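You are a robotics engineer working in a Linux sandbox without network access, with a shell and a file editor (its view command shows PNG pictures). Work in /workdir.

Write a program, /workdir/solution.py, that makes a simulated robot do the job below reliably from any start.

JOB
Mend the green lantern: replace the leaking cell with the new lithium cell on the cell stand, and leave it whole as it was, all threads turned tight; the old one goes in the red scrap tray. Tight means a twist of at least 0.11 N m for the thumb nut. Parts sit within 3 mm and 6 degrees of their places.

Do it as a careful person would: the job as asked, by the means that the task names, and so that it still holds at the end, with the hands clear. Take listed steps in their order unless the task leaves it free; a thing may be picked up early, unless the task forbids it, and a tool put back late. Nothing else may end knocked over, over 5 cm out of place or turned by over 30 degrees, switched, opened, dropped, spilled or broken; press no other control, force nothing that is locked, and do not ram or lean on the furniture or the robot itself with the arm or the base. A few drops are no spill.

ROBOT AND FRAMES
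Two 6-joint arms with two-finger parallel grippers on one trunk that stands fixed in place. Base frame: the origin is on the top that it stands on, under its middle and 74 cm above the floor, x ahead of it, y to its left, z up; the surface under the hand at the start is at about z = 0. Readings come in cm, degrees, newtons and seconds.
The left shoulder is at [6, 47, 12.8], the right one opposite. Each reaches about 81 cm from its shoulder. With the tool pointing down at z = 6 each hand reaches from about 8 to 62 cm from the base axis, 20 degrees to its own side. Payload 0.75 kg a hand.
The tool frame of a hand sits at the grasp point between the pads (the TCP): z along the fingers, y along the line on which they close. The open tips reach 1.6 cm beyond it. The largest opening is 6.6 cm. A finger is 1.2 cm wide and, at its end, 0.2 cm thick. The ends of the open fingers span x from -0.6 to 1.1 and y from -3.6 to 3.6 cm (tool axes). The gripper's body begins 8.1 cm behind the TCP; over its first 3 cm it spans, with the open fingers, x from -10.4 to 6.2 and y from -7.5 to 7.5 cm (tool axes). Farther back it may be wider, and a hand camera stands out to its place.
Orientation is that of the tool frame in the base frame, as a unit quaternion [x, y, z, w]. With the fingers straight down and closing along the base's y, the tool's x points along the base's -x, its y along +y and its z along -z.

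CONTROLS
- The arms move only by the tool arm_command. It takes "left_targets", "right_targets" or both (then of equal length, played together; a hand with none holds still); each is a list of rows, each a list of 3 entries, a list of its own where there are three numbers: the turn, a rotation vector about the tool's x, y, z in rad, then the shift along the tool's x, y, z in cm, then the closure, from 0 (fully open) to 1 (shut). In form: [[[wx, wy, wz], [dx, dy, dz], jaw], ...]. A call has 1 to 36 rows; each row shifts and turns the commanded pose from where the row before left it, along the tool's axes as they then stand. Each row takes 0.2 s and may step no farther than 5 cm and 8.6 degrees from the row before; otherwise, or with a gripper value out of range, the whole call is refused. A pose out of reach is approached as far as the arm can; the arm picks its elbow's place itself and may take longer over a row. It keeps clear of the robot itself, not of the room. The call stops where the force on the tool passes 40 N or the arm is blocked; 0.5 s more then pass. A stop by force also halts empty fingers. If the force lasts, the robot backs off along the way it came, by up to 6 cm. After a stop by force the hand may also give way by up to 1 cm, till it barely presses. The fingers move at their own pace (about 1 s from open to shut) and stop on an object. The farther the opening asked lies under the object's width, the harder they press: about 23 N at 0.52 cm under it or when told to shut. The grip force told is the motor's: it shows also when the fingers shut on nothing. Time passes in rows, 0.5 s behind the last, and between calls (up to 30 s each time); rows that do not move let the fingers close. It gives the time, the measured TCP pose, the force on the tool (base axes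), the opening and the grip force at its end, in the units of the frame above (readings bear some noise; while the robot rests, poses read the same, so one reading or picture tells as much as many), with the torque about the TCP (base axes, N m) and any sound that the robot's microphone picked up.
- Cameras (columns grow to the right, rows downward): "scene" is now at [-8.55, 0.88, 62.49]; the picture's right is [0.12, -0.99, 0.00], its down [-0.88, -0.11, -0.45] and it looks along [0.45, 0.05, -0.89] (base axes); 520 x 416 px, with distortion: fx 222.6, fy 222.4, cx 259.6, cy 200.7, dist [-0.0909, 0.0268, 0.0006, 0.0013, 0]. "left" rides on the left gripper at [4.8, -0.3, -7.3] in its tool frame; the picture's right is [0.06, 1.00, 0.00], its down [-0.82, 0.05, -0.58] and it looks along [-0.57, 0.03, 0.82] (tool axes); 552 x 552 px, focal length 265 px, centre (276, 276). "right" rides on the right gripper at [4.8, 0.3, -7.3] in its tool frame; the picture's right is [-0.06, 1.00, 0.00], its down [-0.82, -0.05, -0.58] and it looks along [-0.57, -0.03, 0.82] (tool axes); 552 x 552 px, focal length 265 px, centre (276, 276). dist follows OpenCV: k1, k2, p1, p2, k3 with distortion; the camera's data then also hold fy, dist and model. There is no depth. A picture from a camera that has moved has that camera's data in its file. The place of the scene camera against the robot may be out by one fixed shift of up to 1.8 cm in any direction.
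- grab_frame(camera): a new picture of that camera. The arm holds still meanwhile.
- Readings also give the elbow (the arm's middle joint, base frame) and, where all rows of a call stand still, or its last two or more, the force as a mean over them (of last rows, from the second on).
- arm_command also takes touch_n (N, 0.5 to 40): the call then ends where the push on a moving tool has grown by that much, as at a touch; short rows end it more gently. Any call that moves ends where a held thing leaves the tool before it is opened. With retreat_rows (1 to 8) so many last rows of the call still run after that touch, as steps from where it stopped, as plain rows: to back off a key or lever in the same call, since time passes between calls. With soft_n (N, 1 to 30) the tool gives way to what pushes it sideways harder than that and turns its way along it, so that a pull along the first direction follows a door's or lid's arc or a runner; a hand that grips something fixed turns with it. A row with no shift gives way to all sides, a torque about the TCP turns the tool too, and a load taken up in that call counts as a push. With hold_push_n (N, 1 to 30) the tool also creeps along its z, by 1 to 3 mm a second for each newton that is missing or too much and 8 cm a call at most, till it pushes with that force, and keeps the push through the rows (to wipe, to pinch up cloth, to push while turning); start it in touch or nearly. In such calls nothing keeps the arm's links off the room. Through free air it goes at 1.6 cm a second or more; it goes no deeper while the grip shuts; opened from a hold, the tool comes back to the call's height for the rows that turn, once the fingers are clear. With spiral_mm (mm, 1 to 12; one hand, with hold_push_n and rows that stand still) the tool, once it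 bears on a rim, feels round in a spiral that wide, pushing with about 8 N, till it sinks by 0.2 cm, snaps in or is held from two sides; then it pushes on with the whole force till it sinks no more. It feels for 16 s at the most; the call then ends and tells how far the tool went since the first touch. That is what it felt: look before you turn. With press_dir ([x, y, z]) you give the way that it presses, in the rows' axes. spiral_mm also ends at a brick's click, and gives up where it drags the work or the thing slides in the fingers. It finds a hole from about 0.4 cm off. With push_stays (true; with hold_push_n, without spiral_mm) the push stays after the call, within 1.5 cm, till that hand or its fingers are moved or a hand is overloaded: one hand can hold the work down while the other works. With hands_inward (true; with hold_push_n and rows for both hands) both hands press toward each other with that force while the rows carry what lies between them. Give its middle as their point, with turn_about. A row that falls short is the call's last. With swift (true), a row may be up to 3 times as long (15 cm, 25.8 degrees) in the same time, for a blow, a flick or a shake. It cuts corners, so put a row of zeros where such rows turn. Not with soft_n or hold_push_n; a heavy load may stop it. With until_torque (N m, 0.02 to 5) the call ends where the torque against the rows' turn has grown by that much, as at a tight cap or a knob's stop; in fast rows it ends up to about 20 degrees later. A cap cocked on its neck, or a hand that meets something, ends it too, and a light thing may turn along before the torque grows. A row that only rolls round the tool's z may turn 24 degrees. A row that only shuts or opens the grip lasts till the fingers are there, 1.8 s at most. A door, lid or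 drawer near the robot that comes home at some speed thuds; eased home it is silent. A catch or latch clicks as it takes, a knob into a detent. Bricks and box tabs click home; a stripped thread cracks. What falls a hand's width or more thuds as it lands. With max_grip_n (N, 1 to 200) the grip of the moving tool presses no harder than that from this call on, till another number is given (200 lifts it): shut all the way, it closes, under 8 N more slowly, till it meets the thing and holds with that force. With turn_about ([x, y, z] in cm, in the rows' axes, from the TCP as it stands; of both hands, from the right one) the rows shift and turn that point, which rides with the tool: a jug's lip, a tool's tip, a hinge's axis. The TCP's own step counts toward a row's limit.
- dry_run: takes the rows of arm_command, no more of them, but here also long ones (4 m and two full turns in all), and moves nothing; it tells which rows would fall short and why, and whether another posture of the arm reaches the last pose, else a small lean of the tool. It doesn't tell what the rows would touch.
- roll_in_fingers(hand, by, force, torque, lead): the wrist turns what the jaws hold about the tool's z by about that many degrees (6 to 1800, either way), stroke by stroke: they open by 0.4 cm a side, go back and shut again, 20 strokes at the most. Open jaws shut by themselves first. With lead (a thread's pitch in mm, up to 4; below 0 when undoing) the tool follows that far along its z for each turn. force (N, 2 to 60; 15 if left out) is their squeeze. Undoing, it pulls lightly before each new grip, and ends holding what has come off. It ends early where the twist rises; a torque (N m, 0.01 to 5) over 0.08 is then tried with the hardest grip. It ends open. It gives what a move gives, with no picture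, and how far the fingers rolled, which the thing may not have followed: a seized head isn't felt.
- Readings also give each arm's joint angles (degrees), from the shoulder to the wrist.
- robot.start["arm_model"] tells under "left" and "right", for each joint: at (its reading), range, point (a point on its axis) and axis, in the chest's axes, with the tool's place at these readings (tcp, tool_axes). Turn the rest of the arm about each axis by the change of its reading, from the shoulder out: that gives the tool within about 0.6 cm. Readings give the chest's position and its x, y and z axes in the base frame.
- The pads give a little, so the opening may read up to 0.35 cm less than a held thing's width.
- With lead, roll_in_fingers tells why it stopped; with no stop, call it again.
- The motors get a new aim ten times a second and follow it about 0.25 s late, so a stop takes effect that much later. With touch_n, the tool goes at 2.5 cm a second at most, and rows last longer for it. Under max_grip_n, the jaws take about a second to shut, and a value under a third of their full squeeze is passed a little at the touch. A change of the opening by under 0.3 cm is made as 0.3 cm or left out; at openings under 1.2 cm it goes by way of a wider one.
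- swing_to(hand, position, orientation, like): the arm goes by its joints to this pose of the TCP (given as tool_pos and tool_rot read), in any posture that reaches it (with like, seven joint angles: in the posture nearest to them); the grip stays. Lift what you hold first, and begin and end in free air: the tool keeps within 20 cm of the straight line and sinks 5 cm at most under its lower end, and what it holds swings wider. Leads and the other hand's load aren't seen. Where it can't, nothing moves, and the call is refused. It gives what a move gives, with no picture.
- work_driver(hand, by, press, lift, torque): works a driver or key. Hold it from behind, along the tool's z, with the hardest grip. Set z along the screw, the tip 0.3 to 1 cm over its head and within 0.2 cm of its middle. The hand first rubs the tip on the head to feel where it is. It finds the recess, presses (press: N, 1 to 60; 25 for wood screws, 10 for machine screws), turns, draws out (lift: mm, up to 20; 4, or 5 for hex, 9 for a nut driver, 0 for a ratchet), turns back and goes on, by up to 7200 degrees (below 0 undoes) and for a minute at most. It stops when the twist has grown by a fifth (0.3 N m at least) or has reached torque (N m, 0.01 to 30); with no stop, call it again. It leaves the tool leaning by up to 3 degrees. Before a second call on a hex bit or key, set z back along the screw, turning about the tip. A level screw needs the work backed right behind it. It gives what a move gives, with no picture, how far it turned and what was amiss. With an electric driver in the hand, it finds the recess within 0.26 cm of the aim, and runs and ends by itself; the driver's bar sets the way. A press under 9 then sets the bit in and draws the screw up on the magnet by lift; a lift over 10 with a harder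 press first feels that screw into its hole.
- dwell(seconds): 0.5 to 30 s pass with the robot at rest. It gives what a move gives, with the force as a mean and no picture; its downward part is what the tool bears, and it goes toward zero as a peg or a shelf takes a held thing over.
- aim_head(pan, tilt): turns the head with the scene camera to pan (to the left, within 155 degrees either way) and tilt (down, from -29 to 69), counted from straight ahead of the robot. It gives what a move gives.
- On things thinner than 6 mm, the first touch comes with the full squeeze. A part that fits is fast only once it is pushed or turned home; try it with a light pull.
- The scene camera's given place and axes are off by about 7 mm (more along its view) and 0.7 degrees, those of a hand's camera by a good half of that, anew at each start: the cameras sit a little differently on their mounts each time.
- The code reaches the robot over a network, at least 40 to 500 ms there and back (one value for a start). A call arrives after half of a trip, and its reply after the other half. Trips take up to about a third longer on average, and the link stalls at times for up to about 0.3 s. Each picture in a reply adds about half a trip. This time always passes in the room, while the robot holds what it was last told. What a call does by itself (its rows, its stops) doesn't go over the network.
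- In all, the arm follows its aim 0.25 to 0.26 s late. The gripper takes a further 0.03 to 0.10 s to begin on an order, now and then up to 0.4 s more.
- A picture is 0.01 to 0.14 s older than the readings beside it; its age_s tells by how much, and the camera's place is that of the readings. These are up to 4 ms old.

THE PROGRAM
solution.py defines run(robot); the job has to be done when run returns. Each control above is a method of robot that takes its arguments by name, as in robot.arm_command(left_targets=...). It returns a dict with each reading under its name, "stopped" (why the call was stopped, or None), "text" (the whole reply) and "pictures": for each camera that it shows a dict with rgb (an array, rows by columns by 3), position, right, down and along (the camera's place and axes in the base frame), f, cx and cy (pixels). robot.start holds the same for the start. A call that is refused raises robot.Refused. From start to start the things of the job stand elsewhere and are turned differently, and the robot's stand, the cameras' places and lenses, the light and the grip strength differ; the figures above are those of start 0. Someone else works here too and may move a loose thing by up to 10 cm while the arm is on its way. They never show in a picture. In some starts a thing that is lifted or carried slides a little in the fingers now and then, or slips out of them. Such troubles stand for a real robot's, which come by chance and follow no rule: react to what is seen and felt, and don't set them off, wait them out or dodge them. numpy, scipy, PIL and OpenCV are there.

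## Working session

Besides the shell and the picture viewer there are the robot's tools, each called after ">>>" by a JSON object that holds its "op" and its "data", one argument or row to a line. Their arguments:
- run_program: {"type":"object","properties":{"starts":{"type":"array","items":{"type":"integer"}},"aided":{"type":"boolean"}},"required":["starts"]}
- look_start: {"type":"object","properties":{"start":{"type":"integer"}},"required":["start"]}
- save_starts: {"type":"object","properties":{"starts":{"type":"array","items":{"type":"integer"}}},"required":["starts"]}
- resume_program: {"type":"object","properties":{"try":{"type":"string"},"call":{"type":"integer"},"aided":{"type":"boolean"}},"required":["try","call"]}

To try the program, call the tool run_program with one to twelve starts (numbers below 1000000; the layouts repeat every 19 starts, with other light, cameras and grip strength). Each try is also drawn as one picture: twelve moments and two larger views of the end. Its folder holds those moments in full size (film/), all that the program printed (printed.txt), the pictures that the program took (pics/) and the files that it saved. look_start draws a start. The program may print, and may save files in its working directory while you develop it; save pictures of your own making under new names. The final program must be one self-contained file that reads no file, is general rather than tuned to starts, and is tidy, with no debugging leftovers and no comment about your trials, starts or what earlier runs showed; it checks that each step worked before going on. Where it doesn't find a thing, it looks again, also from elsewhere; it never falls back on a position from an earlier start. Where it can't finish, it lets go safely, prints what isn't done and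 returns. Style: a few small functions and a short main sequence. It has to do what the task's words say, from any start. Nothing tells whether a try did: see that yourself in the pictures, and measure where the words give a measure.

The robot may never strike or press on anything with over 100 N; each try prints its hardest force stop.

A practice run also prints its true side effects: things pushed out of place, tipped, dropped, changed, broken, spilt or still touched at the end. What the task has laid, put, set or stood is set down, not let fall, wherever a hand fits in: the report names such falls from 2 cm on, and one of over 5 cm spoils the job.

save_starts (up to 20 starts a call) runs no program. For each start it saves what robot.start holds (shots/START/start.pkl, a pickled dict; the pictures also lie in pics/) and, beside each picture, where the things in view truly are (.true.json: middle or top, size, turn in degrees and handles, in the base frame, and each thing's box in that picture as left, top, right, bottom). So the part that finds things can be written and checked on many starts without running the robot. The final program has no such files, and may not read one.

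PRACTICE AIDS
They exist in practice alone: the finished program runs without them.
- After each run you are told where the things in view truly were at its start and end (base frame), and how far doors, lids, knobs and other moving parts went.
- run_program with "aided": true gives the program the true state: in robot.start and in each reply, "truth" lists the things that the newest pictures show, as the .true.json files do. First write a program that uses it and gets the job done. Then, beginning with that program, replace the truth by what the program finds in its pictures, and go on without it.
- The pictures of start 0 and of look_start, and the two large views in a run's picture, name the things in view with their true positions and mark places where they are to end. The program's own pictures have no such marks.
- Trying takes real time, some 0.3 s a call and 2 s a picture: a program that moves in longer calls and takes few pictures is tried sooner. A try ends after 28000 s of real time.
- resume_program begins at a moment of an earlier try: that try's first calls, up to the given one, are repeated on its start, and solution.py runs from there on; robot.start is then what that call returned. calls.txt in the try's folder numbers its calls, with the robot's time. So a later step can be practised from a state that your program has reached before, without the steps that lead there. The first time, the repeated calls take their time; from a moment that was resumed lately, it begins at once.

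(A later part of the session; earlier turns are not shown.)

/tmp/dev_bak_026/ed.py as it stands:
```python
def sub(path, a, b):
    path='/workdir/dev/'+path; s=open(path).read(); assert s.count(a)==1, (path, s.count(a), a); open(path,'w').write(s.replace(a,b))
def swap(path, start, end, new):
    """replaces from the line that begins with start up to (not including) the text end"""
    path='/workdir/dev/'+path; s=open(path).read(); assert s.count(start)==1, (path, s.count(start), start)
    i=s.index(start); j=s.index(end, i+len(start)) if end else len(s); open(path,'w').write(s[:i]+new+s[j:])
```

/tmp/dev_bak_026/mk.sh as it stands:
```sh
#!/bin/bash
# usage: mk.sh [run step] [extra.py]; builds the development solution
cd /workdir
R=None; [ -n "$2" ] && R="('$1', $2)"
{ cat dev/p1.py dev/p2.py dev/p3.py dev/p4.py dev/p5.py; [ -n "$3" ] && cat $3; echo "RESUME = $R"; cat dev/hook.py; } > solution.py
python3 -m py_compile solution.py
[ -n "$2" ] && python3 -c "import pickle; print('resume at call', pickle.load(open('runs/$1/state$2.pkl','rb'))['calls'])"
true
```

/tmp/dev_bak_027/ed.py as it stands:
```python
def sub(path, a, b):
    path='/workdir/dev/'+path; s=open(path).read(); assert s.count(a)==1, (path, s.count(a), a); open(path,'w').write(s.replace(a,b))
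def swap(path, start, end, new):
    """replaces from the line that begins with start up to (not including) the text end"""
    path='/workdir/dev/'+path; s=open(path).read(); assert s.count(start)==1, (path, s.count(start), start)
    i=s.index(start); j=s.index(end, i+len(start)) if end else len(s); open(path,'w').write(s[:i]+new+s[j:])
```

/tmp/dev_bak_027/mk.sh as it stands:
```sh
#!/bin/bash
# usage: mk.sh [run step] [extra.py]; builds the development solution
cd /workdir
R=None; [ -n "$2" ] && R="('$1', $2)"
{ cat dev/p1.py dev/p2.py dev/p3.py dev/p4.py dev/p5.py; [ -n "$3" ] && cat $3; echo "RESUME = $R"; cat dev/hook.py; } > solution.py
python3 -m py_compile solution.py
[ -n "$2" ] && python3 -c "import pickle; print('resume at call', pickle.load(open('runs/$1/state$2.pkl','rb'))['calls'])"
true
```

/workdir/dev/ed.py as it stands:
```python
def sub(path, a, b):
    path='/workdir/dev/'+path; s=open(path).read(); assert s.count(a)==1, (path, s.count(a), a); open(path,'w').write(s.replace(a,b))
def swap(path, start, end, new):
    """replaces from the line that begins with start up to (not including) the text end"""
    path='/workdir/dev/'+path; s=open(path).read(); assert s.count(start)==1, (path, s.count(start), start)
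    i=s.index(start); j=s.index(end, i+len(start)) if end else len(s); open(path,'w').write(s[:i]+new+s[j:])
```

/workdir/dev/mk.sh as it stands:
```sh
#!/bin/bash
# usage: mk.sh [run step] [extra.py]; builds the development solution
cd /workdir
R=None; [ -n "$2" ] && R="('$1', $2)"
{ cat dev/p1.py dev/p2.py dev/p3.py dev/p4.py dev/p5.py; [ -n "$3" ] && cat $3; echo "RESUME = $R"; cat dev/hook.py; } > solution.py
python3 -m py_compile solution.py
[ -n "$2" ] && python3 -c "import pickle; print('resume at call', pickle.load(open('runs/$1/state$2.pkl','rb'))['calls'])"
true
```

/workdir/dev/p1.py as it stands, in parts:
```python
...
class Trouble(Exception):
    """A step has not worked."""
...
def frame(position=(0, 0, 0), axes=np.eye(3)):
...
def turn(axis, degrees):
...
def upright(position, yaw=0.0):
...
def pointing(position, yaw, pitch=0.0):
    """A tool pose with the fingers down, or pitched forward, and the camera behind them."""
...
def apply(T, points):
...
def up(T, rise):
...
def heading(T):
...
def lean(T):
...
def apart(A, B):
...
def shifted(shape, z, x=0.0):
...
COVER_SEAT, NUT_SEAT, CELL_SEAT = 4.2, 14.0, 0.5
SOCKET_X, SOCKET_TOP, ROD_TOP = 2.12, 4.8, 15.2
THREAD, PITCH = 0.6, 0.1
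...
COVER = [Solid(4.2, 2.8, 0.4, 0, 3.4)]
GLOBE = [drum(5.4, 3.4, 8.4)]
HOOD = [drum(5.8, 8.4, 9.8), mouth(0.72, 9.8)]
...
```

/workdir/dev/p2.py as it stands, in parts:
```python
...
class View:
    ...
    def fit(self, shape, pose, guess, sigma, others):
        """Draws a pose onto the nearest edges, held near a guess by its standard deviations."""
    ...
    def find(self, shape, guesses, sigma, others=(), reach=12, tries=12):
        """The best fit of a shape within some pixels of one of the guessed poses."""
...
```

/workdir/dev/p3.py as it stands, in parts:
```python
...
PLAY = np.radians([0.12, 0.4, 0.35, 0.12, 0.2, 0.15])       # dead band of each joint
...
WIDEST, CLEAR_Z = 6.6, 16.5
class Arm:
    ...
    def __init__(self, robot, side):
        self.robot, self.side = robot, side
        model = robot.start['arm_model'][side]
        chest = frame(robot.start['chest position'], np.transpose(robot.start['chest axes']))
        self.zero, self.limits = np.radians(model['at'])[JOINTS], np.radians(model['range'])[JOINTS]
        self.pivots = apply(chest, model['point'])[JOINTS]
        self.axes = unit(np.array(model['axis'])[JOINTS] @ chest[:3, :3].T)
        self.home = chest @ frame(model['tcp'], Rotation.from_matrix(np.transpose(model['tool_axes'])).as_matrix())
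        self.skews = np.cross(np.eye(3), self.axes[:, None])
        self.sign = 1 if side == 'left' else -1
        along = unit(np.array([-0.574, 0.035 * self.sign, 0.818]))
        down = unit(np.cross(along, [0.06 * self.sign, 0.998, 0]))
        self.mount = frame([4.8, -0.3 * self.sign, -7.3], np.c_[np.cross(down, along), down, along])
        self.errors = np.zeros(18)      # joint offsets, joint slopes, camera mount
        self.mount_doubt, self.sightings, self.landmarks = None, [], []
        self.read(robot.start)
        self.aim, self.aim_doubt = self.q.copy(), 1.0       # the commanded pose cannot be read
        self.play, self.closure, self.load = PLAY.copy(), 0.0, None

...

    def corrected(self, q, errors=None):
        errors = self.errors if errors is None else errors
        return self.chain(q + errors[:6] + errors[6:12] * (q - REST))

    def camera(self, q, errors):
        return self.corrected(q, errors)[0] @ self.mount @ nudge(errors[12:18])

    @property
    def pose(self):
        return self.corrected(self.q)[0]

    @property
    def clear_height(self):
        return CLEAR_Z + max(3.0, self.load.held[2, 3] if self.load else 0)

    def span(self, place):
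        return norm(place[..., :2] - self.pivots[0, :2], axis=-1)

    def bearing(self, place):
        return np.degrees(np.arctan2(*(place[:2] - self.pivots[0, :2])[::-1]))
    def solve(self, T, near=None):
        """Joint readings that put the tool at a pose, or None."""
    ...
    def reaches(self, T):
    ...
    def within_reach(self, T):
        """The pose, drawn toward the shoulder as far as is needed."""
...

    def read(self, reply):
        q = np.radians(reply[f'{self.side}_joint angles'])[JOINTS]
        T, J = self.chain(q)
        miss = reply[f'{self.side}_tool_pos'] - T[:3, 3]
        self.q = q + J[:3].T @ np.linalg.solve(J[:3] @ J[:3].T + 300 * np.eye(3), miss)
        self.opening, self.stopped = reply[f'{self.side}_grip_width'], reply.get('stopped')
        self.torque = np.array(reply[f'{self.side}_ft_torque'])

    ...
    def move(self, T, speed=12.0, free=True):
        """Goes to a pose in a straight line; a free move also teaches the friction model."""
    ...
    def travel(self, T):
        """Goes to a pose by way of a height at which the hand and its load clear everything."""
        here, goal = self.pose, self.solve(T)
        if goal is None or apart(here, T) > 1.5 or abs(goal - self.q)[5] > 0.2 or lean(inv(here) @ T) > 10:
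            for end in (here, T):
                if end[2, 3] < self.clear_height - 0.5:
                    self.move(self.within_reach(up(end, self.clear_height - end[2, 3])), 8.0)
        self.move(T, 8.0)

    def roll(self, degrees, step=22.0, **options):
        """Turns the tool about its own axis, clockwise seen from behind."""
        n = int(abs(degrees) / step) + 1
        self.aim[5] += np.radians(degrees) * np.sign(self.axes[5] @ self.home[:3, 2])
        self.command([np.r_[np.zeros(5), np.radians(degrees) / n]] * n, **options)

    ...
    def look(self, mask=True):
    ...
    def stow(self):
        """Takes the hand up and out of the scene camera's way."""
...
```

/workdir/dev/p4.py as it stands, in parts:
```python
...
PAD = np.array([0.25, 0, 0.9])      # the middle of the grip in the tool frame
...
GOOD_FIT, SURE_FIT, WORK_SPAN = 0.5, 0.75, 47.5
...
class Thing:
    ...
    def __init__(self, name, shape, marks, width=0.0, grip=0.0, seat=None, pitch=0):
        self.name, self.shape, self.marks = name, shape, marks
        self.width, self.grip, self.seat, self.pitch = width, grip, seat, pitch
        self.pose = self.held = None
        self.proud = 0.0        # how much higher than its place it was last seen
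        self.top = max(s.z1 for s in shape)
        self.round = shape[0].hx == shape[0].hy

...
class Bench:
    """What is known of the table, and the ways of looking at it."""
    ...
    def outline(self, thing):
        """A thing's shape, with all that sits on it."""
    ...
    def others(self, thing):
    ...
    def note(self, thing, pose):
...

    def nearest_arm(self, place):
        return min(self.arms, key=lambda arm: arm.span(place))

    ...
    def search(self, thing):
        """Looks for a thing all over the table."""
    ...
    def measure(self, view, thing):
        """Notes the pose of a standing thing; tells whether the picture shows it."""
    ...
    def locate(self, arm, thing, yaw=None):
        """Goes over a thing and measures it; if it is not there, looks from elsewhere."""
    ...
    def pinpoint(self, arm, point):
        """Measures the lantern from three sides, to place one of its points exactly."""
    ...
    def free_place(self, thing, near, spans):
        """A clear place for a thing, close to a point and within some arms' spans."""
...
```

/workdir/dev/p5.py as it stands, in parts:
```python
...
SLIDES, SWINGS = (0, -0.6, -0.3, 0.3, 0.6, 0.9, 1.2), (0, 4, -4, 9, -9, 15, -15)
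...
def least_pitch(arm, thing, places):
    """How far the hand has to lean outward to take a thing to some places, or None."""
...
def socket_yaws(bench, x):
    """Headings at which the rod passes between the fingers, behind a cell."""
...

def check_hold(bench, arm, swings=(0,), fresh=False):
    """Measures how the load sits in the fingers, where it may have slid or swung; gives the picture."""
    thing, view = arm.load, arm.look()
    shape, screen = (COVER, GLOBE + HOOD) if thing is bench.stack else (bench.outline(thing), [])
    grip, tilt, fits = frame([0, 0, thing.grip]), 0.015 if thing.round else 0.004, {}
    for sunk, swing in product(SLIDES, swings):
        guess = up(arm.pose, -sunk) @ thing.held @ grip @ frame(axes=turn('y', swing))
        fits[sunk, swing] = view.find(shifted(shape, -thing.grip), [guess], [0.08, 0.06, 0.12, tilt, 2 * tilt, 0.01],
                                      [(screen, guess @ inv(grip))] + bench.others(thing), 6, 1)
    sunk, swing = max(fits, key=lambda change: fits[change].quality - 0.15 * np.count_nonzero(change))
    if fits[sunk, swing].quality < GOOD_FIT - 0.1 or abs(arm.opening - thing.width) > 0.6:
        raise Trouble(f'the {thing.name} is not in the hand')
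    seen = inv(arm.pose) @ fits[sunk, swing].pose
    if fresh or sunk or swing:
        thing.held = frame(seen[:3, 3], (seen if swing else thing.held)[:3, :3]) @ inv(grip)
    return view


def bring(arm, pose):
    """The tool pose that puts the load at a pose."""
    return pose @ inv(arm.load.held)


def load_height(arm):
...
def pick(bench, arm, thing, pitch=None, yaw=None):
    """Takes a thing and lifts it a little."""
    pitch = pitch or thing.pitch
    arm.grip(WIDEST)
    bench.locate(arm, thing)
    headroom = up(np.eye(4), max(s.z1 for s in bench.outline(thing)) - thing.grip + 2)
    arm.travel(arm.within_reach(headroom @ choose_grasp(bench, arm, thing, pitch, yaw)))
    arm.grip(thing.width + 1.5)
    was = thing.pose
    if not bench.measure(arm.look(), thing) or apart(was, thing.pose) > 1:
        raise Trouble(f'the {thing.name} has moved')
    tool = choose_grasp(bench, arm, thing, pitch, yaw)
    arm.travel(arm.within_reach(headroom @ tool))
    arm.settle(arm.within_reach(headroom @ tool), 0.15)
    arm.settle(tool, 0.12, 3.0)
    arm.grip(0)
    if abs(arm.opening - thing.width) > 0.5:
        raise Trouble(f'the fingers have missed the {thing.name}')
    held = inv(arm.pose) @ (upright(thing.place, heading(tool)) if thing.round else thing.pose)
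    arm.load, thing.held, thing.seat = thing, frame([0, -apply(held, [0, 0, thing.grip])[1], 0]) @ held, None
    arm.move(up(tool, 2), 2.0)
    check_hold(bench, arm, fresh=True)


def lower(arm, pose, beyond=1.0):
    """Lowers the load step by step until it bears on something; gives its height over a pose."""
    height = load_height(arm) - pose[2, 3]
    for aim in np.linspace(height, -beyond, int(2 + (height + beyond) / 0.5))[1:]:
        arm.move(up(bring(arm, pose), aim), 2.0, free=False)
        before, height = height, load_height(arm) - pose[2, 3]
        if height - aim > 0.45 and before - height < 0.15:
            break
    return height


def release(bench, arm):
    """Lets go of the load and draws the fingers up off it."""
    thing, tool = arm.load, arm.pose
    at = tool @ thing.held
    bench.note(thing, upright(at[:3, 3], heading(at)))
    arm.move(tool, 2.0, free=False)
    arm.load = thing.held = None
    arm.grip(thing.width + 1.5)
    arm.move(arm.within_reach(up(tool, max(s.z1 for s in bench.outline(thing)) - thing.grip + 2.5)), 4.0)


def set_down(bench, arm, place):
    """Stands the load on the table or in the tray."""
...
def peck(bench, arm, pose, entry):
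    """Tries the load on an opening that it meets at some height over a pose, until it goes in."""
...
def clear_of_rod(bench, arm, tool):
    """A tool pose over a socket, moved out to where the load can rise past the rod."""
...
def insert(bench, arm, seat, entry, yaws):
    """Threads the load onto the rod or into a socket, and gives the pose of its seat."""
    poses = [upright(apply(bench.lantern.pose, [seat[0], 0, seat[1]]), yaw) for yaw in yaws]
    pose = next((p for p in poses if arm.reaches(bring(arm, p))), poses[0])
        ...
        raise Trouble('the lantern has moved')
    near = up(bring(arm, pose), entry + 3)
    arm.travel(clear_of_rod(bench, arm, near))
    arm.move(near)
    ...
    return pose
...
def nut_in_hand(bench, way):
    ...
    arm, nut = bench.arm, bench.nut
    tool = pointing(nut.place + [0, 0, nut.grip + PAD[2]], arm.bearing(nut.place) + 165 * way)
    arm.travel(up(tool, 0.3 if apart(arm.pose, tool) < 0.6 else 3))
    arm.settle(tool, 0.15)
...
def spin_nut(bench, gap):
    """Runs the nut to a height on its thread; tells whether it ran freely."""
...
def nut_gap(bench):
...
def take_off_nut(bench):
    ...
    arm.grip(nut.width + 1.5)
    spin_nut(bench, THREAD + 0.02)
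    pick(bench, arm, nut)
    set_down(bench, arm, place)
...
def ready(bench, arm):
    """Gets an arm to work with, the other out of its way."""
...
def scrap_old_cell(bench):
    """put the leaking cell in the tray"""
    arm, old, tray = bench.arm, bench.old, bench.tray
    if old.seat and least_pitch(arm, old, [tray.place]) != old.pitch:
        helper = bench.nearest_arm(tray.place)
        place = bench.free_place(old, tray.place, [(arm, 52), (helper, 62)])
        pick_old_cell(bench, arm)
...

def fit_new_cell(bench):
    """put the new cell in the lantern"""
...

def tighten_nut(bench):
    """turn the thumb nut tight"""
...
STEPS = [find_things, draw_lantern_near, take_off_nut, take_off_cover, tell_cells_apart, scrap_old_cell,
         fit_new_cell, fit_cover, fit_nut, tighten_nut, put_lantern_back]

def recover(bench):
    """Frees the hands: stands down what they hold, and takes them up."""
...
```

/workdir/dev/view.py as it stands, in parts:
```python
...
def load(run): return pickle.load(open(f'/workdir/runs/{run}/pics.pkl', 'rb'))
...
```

```bash
cd /workdir && cat > /tmp/e2.py <<'EOF'
import sys; sys.path.insert(0, '/workdir/dev')
from ed import *
P2, P3, P4, P5 = (f'p{k}.py' for k in (2, 3, 4, 5))
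sub(P3, "self.play, self.closure, self.load = PLAY.copy(), 0.0, None", "self.play, self.closure, self.load, self.load_width = PLAY.copy(), 0.0, None, 0.0")
sub(P3, '''    def span(self, place):''', '''    @property
    def holding(self):
        return self.load and abs(self.opening - self.load_width) < 0.25 and 'left the tool' not in (self.stopped or '')

    def span(self, place):''')
swap(P3, '        here, goal = self.pose, self.solve(T)\n', '    def roll(self', '''        here, goal, climb = self.pose, self.solve(T), 3.0 if self.load else 6.0
        if goal is None or apart(here, T) > 1.5 or abs(goal - self.q)[5] > 0.2 or lean(inv(here) @ T) > 10:
            for end, speed in ((here, climb), (T, 8.0)):
                if end[2, 3] < self.clear_height - 0.5:
                    self.move(self.within_reach(up(end, self.clear_height - end[2, 3])), speed)
        self.move(T, climb if T[2, 3] < self.clear_height - 0.5 else 8.0)

''')
sub(P4, "self.pose = self.held = None\n", "self.pose = self.held = None\n        self.berth = seat       # the seat that it may fall into, should it slip from the fingers\n")
swap(P5, 'def check_hold(', 'def bring(', '''def check_hold(bench, arm, swings=(0,), fresh=False):
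    """Measures how the load sits in the fingers, where it may have slid or swung; gives the picture."""
    thing, view = arm.load, arm.look()
    shape, screen = (COVER, GLOBE + HOOD) if thing is bench.stack else (bench.outline(thing), [])
    grip, tilt, fits = frame([0, 0, thing.grip]), 0.015 if thing.round else 0.004, {}
    for sunk, swing in product(SLIDES, swings):
        guess = up(arm.pose, -sunk) @ thing.held @ grip @ frame(axes=turn('y', swing))
        fits[sunk, swing] = view.find(shifted(shape, -thing.grip), [guess], [0.08, 0.06, 0.12, tilt, 2 * tilt, 0.01],
                                      [(screen, guess @ inv(grip))] + bench.others(thing), 6, 1)
    if max(fit.quality for fit in fits.values()) < GOOD_FIT and swings != SWINGS:
        return check_hold(bench, arm, SWINGS)
    sunk, swing = max(fits, key=lambda c: fits[c].quality - (0.06 if thing.round else 0.15) * bool(c[0]) - 0.15 * bool(c[1]))
    if not arm.holding:
        raise Trouble(f'the {thing.name} is not in the hand')
    seen = inv(arm.pose) @ fits[sunk, swing].pose
    if (fresh or sunk or swing) and fits[sunk, swing].quality > GOOD_FIT - 0.1:
        thing.held = frame(seen[:3, 3], (seen if swing else thing.held)[:3, :3]) @ inv(grip)
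    return view


''')
swap(P5, '''    held = inv(arm.pose) @ (upright''', 'def lower(', '''    held = inv(arm.pose) @ (upright(thing.place, heading(tool)) if thing.round else thing.pose)
    thing.held = frame([0, -apply(held, [0, 0, thing.grip])[1], 0]) @ held
    arm.load, arm.load_width, thing.berth, thing.seat = thing, arm.opening, thing.seat, None
    arm.move(up(tool, 2), 2.0)
    view = check_hold(bench, arm, fresh=True)
    if thing.berth and lifts_lantern(bench, view, arm.pose[2, 3] - tool[2, 3]):
        arm.move(tool, 2.0, free=False)
        release(bench, arm, thing.berth)
        raise Trouble(f'the {thing.name} does not come off')


def lifts_lantern(bench, view, rise):
    standing, lifted = (bench.fit(view, bench.lantern, up(bench.lantern.pose, z)).quality for z in (0, rise))
    return lifted > max(standing, GOOD_FIT)


''')
sub(P5, '''def release(bench, arm):
    """Lets go of the load and draws the fingers up off it."""
    thing, tool = arm.load, arm.pose
    at = tool @ thing.held
    bench.note(thing, upright(at[:3, 3], heading(at)))
    arm.move(tool, 2.0, free=False)
    arm.load = thing.held = None
''', '''def release(bench, arm, seat=None):
    """Lets go of the load and draws the fingers up off it."""
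    thing, tool = arm.load, arm.pose
    arm.move(tool, 2.0, free=False)
    bench.unload(arm, seat)
''')
sub(P4, '''    def nearest_arm(self, place):''', '''    def unload(self, arm, seat):
        """Notes that an arm's load now has a seat, or else stands below the hand."""
        thing, at = arm.load, arm.pose @ arm.load.held
        arm.load, thing.seat = None, seat
        self.note(thing, upright(at[:3, 3] * [1, 1, 0], heading(at)))
        self.note(self.lantern, self.lantern.pose)

    def nearest_arm(self, place):''')
sub(P5, "    near = up(bring(arm, pose), entry + 3)\n", "    near, arm.load.berth = up(bring(arm, pose), entry + 3), seat\n")
swap(P5, "    tool = pointing(nut.place + [0, 0, nut.grip + PAD[2]], arm.bearing", "    arm.travel(up(tool, 0.3", '''    tool = pointing(nut.place + [0, 0, nut.grip + PAD[2]], arm.bearing(nut.place))
    tool = arm.rolled_to(tool, 165 * way)
''')
sub(P3, '''    def read(self, reply):''', '''    def rolled_to(self, T, degrees):
        """The pose, turned about the tool's axis until the last joint reads some angle."""
        return self.corrected(np.r_[self.solve(self.within_reach(T))[:5], np.radians(degrees)])[0]

    def read(self, reply):''')
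sub(P5, '''    spin_nut(bench, THREAD + 0.02)
    pick(bench, arm, nut)''', '''    spin_nut(bench, max(THREAD + 0.06, nut_gap(bench) + 0.15))
    pick(bench, arm, nut)''')
EOF
python3 /tmp/e2.py; grep -n "roll -330\|roll 330" runs/030_start45/log.txt | head -2; grep -n "roll 330" runs/030_start44/log.txt | head -2;  grep -B3 "roll 330" runs/030_start44/log.txt | head -8
```

```text
96: 112   r roll -330.0 {'hold_push_n': 7} q7 -169.1 [16.98 -3.1  16.22] F [-0.1, -1.4, 0.3] T [ 0.2   0.12 -0.07] 2.89
109: 122   r roll -330.0 {'hold_push_n': 7} q7 -169.8 [17.06 -3.04 16.18] F [1.0, 2.6, 11.1] T [-0.19  0.09 -0.02] 2.67
532: 511   l roll 330.0 {'hold_push_n': 7, 'until_torque': 0.18} q7 -162.1 [12.   17.96 16.62] F [-0.7, 0.7, 13.2] T [0.17 0.06 0.03] 2.84
545: 521   l roll 330.0 {'hold_push_n': 7, 'until_torque': 0.18} q7 -162.5 [12.09 17.73 16.64] F [1.3, -2.7, 5.0] T [0.02 0.2  0.01] 2.67
 508   l move [11.97 18.04 16.85] err [-0.01  0.13 -0.07] [ 0.  -0.1 -0.1] F [-0.3, 1.7, -0.2] w 4.48
 509   l grip 0 -> 2.87 28.9 [11.96 18.17 16.8 ]
 510   l roll 0 {'hold_push_n': 7} q7 167.1 [11.97 18.09 16.78] F [-1.5, -0.3, 2.0] T [ 0.17 -0.01  0.01] 2.87
 511   l roll 330.0 {'hold_push_n': 7, 'until_torque': 0.18} q7 -162.1 [12.   17.96 16.62] F [-0.7, 0.7, 13.2] T [0.17 0.06 0.03] 2.84
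--
 518   l move [11.95 17.96 16.85] err [-0.05 -0.04 -0.06] [-0.1  0.1  0.1] F [1.3, 0.9, -1.4] w 4.54
 519   l grip 0 -> 2.69 28.2 [11.93 17.92 16.81]
 520   l roll 0 {'hold_push_n': 7} q7 166.9 [11.93 17.91 16.81] F [-0.9, 0.4, 3.0] T [ 0.19 -0.04  0.  ] 2.69
```

```bash
cd /workdir && cat > /tmp/e3.py <<'EOF'
import sys; sys.path.insert(0, '/workdir/dev')
from ed import *
P2, P3, P4, P5 = (f'p{k}.py' for k in (2, 3, 4, 5))
sub(P3, '''        return self.corrected(np.r_[self.solve(self.within_reach(T))[:5], np.radians(degrees)])[0]
''', '''        if not self.reaches(T):
            raise Trouble('a place is out of reach')
        return self.corrected(np.r_[self.solve(T)[:5], np.radians(degrees)])[0]
''')
sub(P5, '''    spin_nut(bench, max(THREAD + 0.06, nut_gap(bench) + 0.15))
''', '''    spin_nut(bench, THREAD + 0.09)
    nut.seat = (0, NUT_SEAT + THREAD)
''')
sub(P5, '''    arm, old, tray = bench.arm, bench.old, bench.tray
''', '''    arm, old, tray = bench.arm, bench.old, bench.tray
    if np.all(abs(apply(inv(tray.pose), old.place)[:2]) < (5, 3)):
        return
''')
swap(P5, 'def fit_new_cell(bench):', 'def tighten_nut(bench):', '''def fetch_new_cell(bench):
    """bring the new cell within easy reach"""
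    arm, new = bench.arm, bench.new
    if least_pitch(arm, new, [new.place]) != new.pitch:
        helper = ready(bench, bench.nearest_arm(new.place))
        place = bench.free_place(new, new.place, [(arm, 50), (helper, 62)])
        pick(bench, helper, new, least_pitch(helper, new, [new.place, place]))
        set_down(bench, helper, place)


def confirm_seated(bench, thing):
    bench.locate(bench.arm, thing)
    if thing.proud > 0.3:
        raise Trouble(f'the {thing.name} is not home')


def fit_new_cell(bench):
    """put the new cell in the lantern"""
    arm, new, seat = bench.arm, bench.new, (-bench.kept.seat[0], CELL_SEAT)
    if not new.seat:
        fetch_new_cell(bench)
        bench.pinpoint(ready(bench, arm), [seat[0], 0, SOCKET_TOP])
        pick(bench, arm, new)
        pose = insert(bench, arm, seat, SOCKET_TOP - CELL_SEAT, socket_yaws(bench, seat[0]) - heading(inv(new.held)))
        if lower(arm, pose, 0.6) > 0.8:
            raise Trouble('the new cell does not go home')
        release(bench, arm, seat)
    confirm_seated(bench, new)


def fit_cover(bench):
    """put the cover back with all that stands on it"""
    arm, stack, seat = bench.arm, bench.stack, (0, COVER_SEAT)
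    if not stack.seat or stack.proud > 0.3:
        bench.pinpoint(arm, [0, 0, ROD_TOP])
        pick(bench, arm, stack)
        arm.move(up(arm.pose, CLEAR_Z - load_height(arm)), 3.0)
        pose = insert(bench, arm, seat, 7.9, heading(bench.lantern.pose) + np.array([0, 180]))
        if lower(arm, up(pose, 1.4), 0.0) > 0.7:
            raise Trouble('the cover sticks on the rod')
        peck(bench, arm, pose, SOCKET_TOP - COVER_SEAT)
        release(bench, arm, seat)
    confirm_seated(bench, stack)


def fit_nut(bench):
    """put the thumb nut on the rod"""
    arm, nut, seat = bench.arm, bench.nut, (0, NUT_SEAT + THREAD)
    if not nut.seat or nut.proud > 0.3:
        bench.pinpoint(arm, [0, 0, ROD_TOP])
        pick(bench, arm, nut)
        insert(bench, arm, seat, ROD_TOP - seat[1], [arm.bearing(bench.lantern.place) - heading(inv(nut.held))])
        release(bench, arm, seat)
    confirm_seated(bench, nut)


''')
swap(P5, 'def recover(bench):', None, '''def account_for(bench, arm):
    """Finds out whether a load that has left the fingers has fallen into its seat."""
    thing, at = arm.load, arm.pose @ arm.load.held
    over_seat = thing.berth and apart(at, bench.lantern.pose @ frame([thing.berth[0], 0, 0])) < 1
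    bench.unload(arm, thing.berth if over_seat else None)
    draw_back(arm)
    if over_seat and not (bench.measure(arm.look(), thing) or bench.measure(arm.look(), thing)):
        thing.seat = None
        bench.note(thing, upright(at[:3, 3] * [1, 1, 0]))


def draw_back(arm):
    arm.grip(max(arm.opening, arm.load_width) + 1.5)
    arm.move(arm.within_reach(up(arm.pose, max(0.0, arm.clear_height - arm.pose[2, 3]))), 4.0)


def free_hands(bench):
    """Stands down what the hands hold, and takes them up."""
    for arm in bench.arms:
        if arm.holding:
            arm.move(up(arm.pose, max(0.0, (SOCKET_TOP + 3 if arm.load.pitch else CLEAR_Z) - load_height(arm))), 3.0)
            if apart(arm.pose, bench.lantern.pose) < 4:
                arm.move(clear_of_rod(bench, arm, arm.pose))
            set_down(bench, arm, bench.free_place(arm.load, arm.pose[:3, 3], [(arm, WORK_SPAN)]))
        account_for(bench, arm) if arm.load else draw_back(arm)


def clear_hands(bench):
    """take the hands away"""
    free_hands(bench)
    for arm in bench.arms:
        arm.stow()


def attempt(bench, step, tries=4):
    for k in range(tries):
        try:
            if k:
                free_hands(bench)
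            step(bench)
            return True
        except (Trouble, bench.robot.Refused) as trouble:
            print(f'Trying to {step.__doc__}: {trouble}.')
    return False


def run(robot):
    bench, steps = Bench(robot), list(STEPS)
    while steps and attempt(bench, steps[0]):
        steps.pop(0)
    if not attempt(bench, clear_hands):
        steps.append(clear_hands)
    print('Not done: ' + '; '.join(step.__doc__ for step in steps) + '.' if steps else 'The lantern is mended.')

''')
EOF
python3 /tmp/e3.py; dev/mk.sh; grep -h "roll 5 " runs/030_start4[02346]/log.txt | awk '{print $0}' | sed -E 's/.*q7 (\S+) \[(.*)\] F.*T \[(.*)\] .*/\1 | \2 | \3/' | awk '{printf "%s ", $NF} END {print ""}'; grep -A30 "=== step 9" runs/030_start44/log.txt | tail -3;  grep -B22 "=== step 10" runs/030_start44/log.txt | cut -c1-170
```

```text
0.03 0.02 0.02 0.03 0.07 0.02 0.05 0.03 0.05 0.06 0.06 0.06 0.13 0.18 0.21 0.28 0.29 -0.01 0. -0.01 0.01 0.03 0.03 0.01 0.02 0.02 0.06 0.1 0.15 0.18 0.23 0.33 0.04 0.03 -0.03 0.07 0.01 0.03 0.02 0.06 0.06 0.09 0.1 0.08 0.11 0.1 0.22 0.23 0.01 -0.04 0. 0.05 0.01 0.02 0.04 0.04 0.03 0.05 0.1 0.07 0.07 0.12 0.14 0.18 0.25 0.31 0.01 0.02 -0.01 0.03 0.07 -0.01 0.05 0.08 0.08 0.1 0.1 0.15 0.22 0.28 
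 523   l move [12.08 17.73 17.22] err [-0.12  0.16 -0.19] [-0.2 -0.6  0.4] F [0.1, -0.3, 1.0] w 4.48
 524   l roll -329.4 {} q7 165.1 [11.98 17.93 17.02] F [0.3, -3.0, 0.3] T [ 0.02 -0.03 -0.02] 4.48
 526     fit #86 n14  q 0.7 [12.15 17.82 -0.12] d [ 0.2  -0.18 -0.12] yaw 33.32 lean 0.31
 585   l roll 5 {'hold_push_n': 10} q7 142.1 [12.5 16.3 16.2] F [1.2, -1.3, 11.7] T [0.25 0.08 0.01] 2.72
 586   l roll 5 {'hold_push_n': 10} q7 137.3 [12.48 16.32 16.2 ] F [-0.1, 1.0, 8.9] T [-0.01  0.14  0.02] 2.72
 587   l roll 5 {'hold_push_n': 10} q7 131.8 [12.47 16.32 16.2 ] F [-0.5, 1.3, 10.9] T [0.13 0.16 0.04] 2.7
 588   l roll 5 {'hold_push_n': 10} q7 127.2 [12.45 16.32 16.2 ] F [-0.7, 2.9, 13.6] T [0.2  0.2  0.04] 2.7
 589   l roll 5 {'hold_push_n': 10} q7 122.0 [12.45 16.33 16.19] F [-0.4, 1.8, 11.4] T [0.05 0.12 0.03] 2.7
 590   l roll 5 {'hold_push_n': 10} q7 117.2 [12.45 16.34 16.19] F [-0.7, 2.0, 12.1] T [0.03 0.05 0.05] 2.7
 591   l roll 5 {'hold_push_n': 10} q7 112.3 [12.44 16.35 16.18] F [-0.6, 1.5, 14.6] T [0.11 0.1  0.1 ] 2.7
 592   l roll 5 {'hold_push_n': 10} q7 107.0 [12.43 16.35 16.18] F [-1.2, 2.2, 14.6] T [0.26 0.1  0.07] 2.72
 593   l roll 5 {'hold_push_n': 10} q7 102.2 [12.42 16.36 16.17] F [-0.3, 2.9, 11.3] T [0.06 0.01 0.07] 2.72
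 594   l roll 5 {'hold_push_n': 10} q7 97.0 [12.41 16.37 16.17] F [-0.4, 2.5, 15.2] T [0.15 0.01 0.12] 2.72
 595   l roll 5 {'hold_push_n': 10} q7 92.4 [12.41 16.37 16.17] F [-1.0, 2.5, 11.8] T [0.1  0.07 0.14] 2.72
 596   l roll 5 {'hold_push_n': 10} q7 87.6 [12.4  16.4  16.16] F [-0.1, 0.8, 14.2] T [0.35 0.1  0.18] 2.72
 597   l roll 5 {'hold_push_n': 10} q7 83.0 [12.4  16.41 16.15] F [-0.5, 2.1, 7.8] T [0.05 0.   0.25] 2.72
 598   l roll 5 {'hold_push_n': 10} q7 78.0 [12.4  16.42 16.15] F [0.4, 3.4, 12.0] T [0.16 0.08 0.31] 2.72
 599   l grip 4.5 -> 4.51 0.0 [12.37 16.42 16.15]
 600   l move [12.37 16.42 16.75] err [ 0.03  0.1  -0.58] [-0.3 -0.   1.2] F [0.3, -0.8, -0.7] w 4.51
 601   l roll -88.7 {} q7 164.1 [12.42 16.52 16.2 ] F [-0.2, 0.8, -1.0] T [-0.14 -0.04 -0.02] 4.51
 603     fit #92 n14  q 0.68 [12.6  16.47 -0.16] d [ 0.03  0.04 -0.16] yaw 13.77 lean 0.11
 603     fit #92 n14 wide q 0.67 [12.6  16.47 -0.16] d [ 0.03  0.04 -0.16] yaw 13.76 lean 0.12
 603   measure lantern True [12.58 16.48  0.  ] 13.77 None proud -0.16 true [12.2, 16.6] z0.0 yaw -166.0 tilt 0
 603     fit #92 n2  q 0.81 [12.59 16.4  13.97] d [ 0.   -0.08 -0.04] yaw 13.77 lean 0.03
 603   measure thumb nut True [12.59 16.4  14.01] 13.77 [ 0.   14.01] proud -0.04 true [12.2, 16.6] z14.0 yaw -110.0 tilt 0
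 603 === step 10 put_lantern_back clock 1250.8
```

```bash
cd /workdir && cat > dev/twists.py <<'EOF'
import sys, glob, re, numpy as np
for d in sorted(sum((glob.glob(f'/workdir/runs/{p}_*') for p in sys.argv[1:]), [])):
    T = open(d + '/log.txt').read()
    if '=== step 9' not in T: continue
    L = T.split('=== step 9', 1)[1].split('\n')
    g = lambda l: float(re.search(r'T \[.* (\S+?) *\]', l).group(1))
    spin = [g(l) for l in L if 'until_torque' in l and ' roll ' in l]; tw = [g(l) for l in L if ' roll 5 ' in l]
    z = [float(re.search(r'q7 \S+ \[.*? (\S+?) *\] F', l).group(1)) for l in L if ' roll 5 ' in l]
    print(d[-11:], len(spin), 'idle %.2f' % np.median(spin) if spin else '', len(tw), tw[-7:], z[-1:], 'STOP' * ('!!' in '\n'.join(L)))
EOF
python3 dev/twists.py 026 027 030
```

```text
026_start19 7 idle 0.04 14 [0.09, 0.13, 0.13, 0.14, 0.19, 0.25, 0.24] [16.25] 
026_start20 7 idle 0.02 21 [0.18, -0.06, 0.0, 0.17, 0.17, 0.25, 0.28] [16.14] 
026_start21 7 idle 0.01 18 [0.13, 0.12, 0.15, 0.12, 0.19, 0.27, 0.33] [16.27] 
026_start22 7 idle 0.03 14 [0.02, 0.06, 0.1, 0.1, 0.17, 0.24, 0.27] [16.09] 
026_start23 7 idle 0.00 42 [0.21, 0.19, 0.06, 0.06, 0.21, 0.25, 0.3] [15.87] 
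026_start24 7 idle 0.01 15 [0.09, 0.11, 0.19, 0.21, 0.21, 0.3, 0.36] [16.09] 
026_start25 7 idle 0.02 16 [0.06, 0.09, 0.11, 0.14, 0.2, 0.27, 0.3] [16.15] 
026_start26 7 idle 0.03 15 [0.06, 0.07, 0.07, 0.11, 0.14, 0.23, 0.27] [16.28] 
026_start27 7 idle 0.02 14 [0.06, 0.07, 0.12, 0.13, 0.14, 0.23, 0.3] [16.09] 
026_start29 7 idle 0.02 13 [0.01, 0.05, 0.08, 0.14, 0.19, 0.24, 0.28] [16.17] 
026_start30 7 idle 0.03 12 [0.13, 0.12, 0.12, 0.12, 0.17, 0.24, 0.32] [16.18] 
027_start14 7 idle 0.01 14 [0.09, 0.06, 0.11, 0.1, 0.2, 0.23, 0.27] [16.16] 
027_start19 7 idle 0.02 21 [0.12, 0.13, 0.14, 0.2, 0.17, 0.24, 0.28] [15.82] 
027_start21 7 idle 0.03 18 [0.1, 0.1, 0.14, 0.17, 0.16, 0.22, 0.31] [16.36] 
027_start27 7 idle 0.01 15 [0.07, -0.01, 0.14, 0.09, 0.21, 0.22, 0.28] [16.16] 
027_start28 7 idle 0.00 12 [0.07, 0.09, 0.09, 0.13, 0.17, 0.24, 0.27] [16.18] 
027_start31 7 idle 0.03 15 [0.14, 0.18, 0.07, 0.19, 0.15, 0.27, 0.3] [16.22] 
027_start32 7 idle 0.02 25 [0.09, 0.1, 0.11, 0.16, 0.2, 0.25, 0.34] [16.22] 
027_start33 7 idle 0.01 17 [0.07, 0.07, 0.11, 0.13, 0.15, 0.22, 0.27] [16.25] 
027_start34 7 idle 0.03 18 [0.09, 0.07, 0.18, 0.19, 0.18, 0.3, 0.4] [16.25] 
027_start35 7 idle 0.02 15 [0.08, 0.06, 0.13, 0.12, 0.17, 0.25, 0.28] [15.95] 
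/027_start7 7 idle 0.02 15 [0.06, 0.1, 0.11, 0.13, 0.17, 0.24, 0.26] [16.16] 
030_start23 7 idle 0.02 32 [0.07, 0.07, 0.08, 0.13, 0.18, 0.25, 0.36] [16.09] 
030_start36 7 idle 0.03 16 [0.07, 0.13, 0.11, 0.15, 0.16, 0.28, 0.34] [16.11] 
030_start37 7 idle 0.04 15 [0.08, 0.13, 0.09, 0.17, 0.21, 0.29, 0.34] [16.46] 
030_start38 7 idle 0.02 21 [0.09, 0.12, 0.11, 0.13, 0.19, 0.28, 0.36] [16.2] 
030_start39 7 idle 0.00 19 [0.07, 0.09, 0.12, 0.21, 0.18, 0.24, 0.29] [16.18] 
030_start40 7 idle 0.02 17 [0.06, 0.06, 0.13, 0.18, 0.21, 0.28, 0.29] [16.17] 
030_start42 7 idle -0.01 15 [0.02, 0.06, 0.1, 0.15, 0.18, 0.23, 0.33] [16.17] 
030_start43 7 idle 0.01 16 [0.09, 0.1, 0.08, 0.11, 0.1, 0.22, 0.23] [16.26] 
030_start44 7 idle 0.03 18 [0.07, 0.07, 0.12, 0.14, 0.18, 0.25, 0.31] [16.15] 
030_start45 0  0 [] [] 
030_start46 7 idle 0.03 14 [0.08, 0.08, 0.1, 0.1, 0.15, 0.22, 0.28] [16.26] 
```

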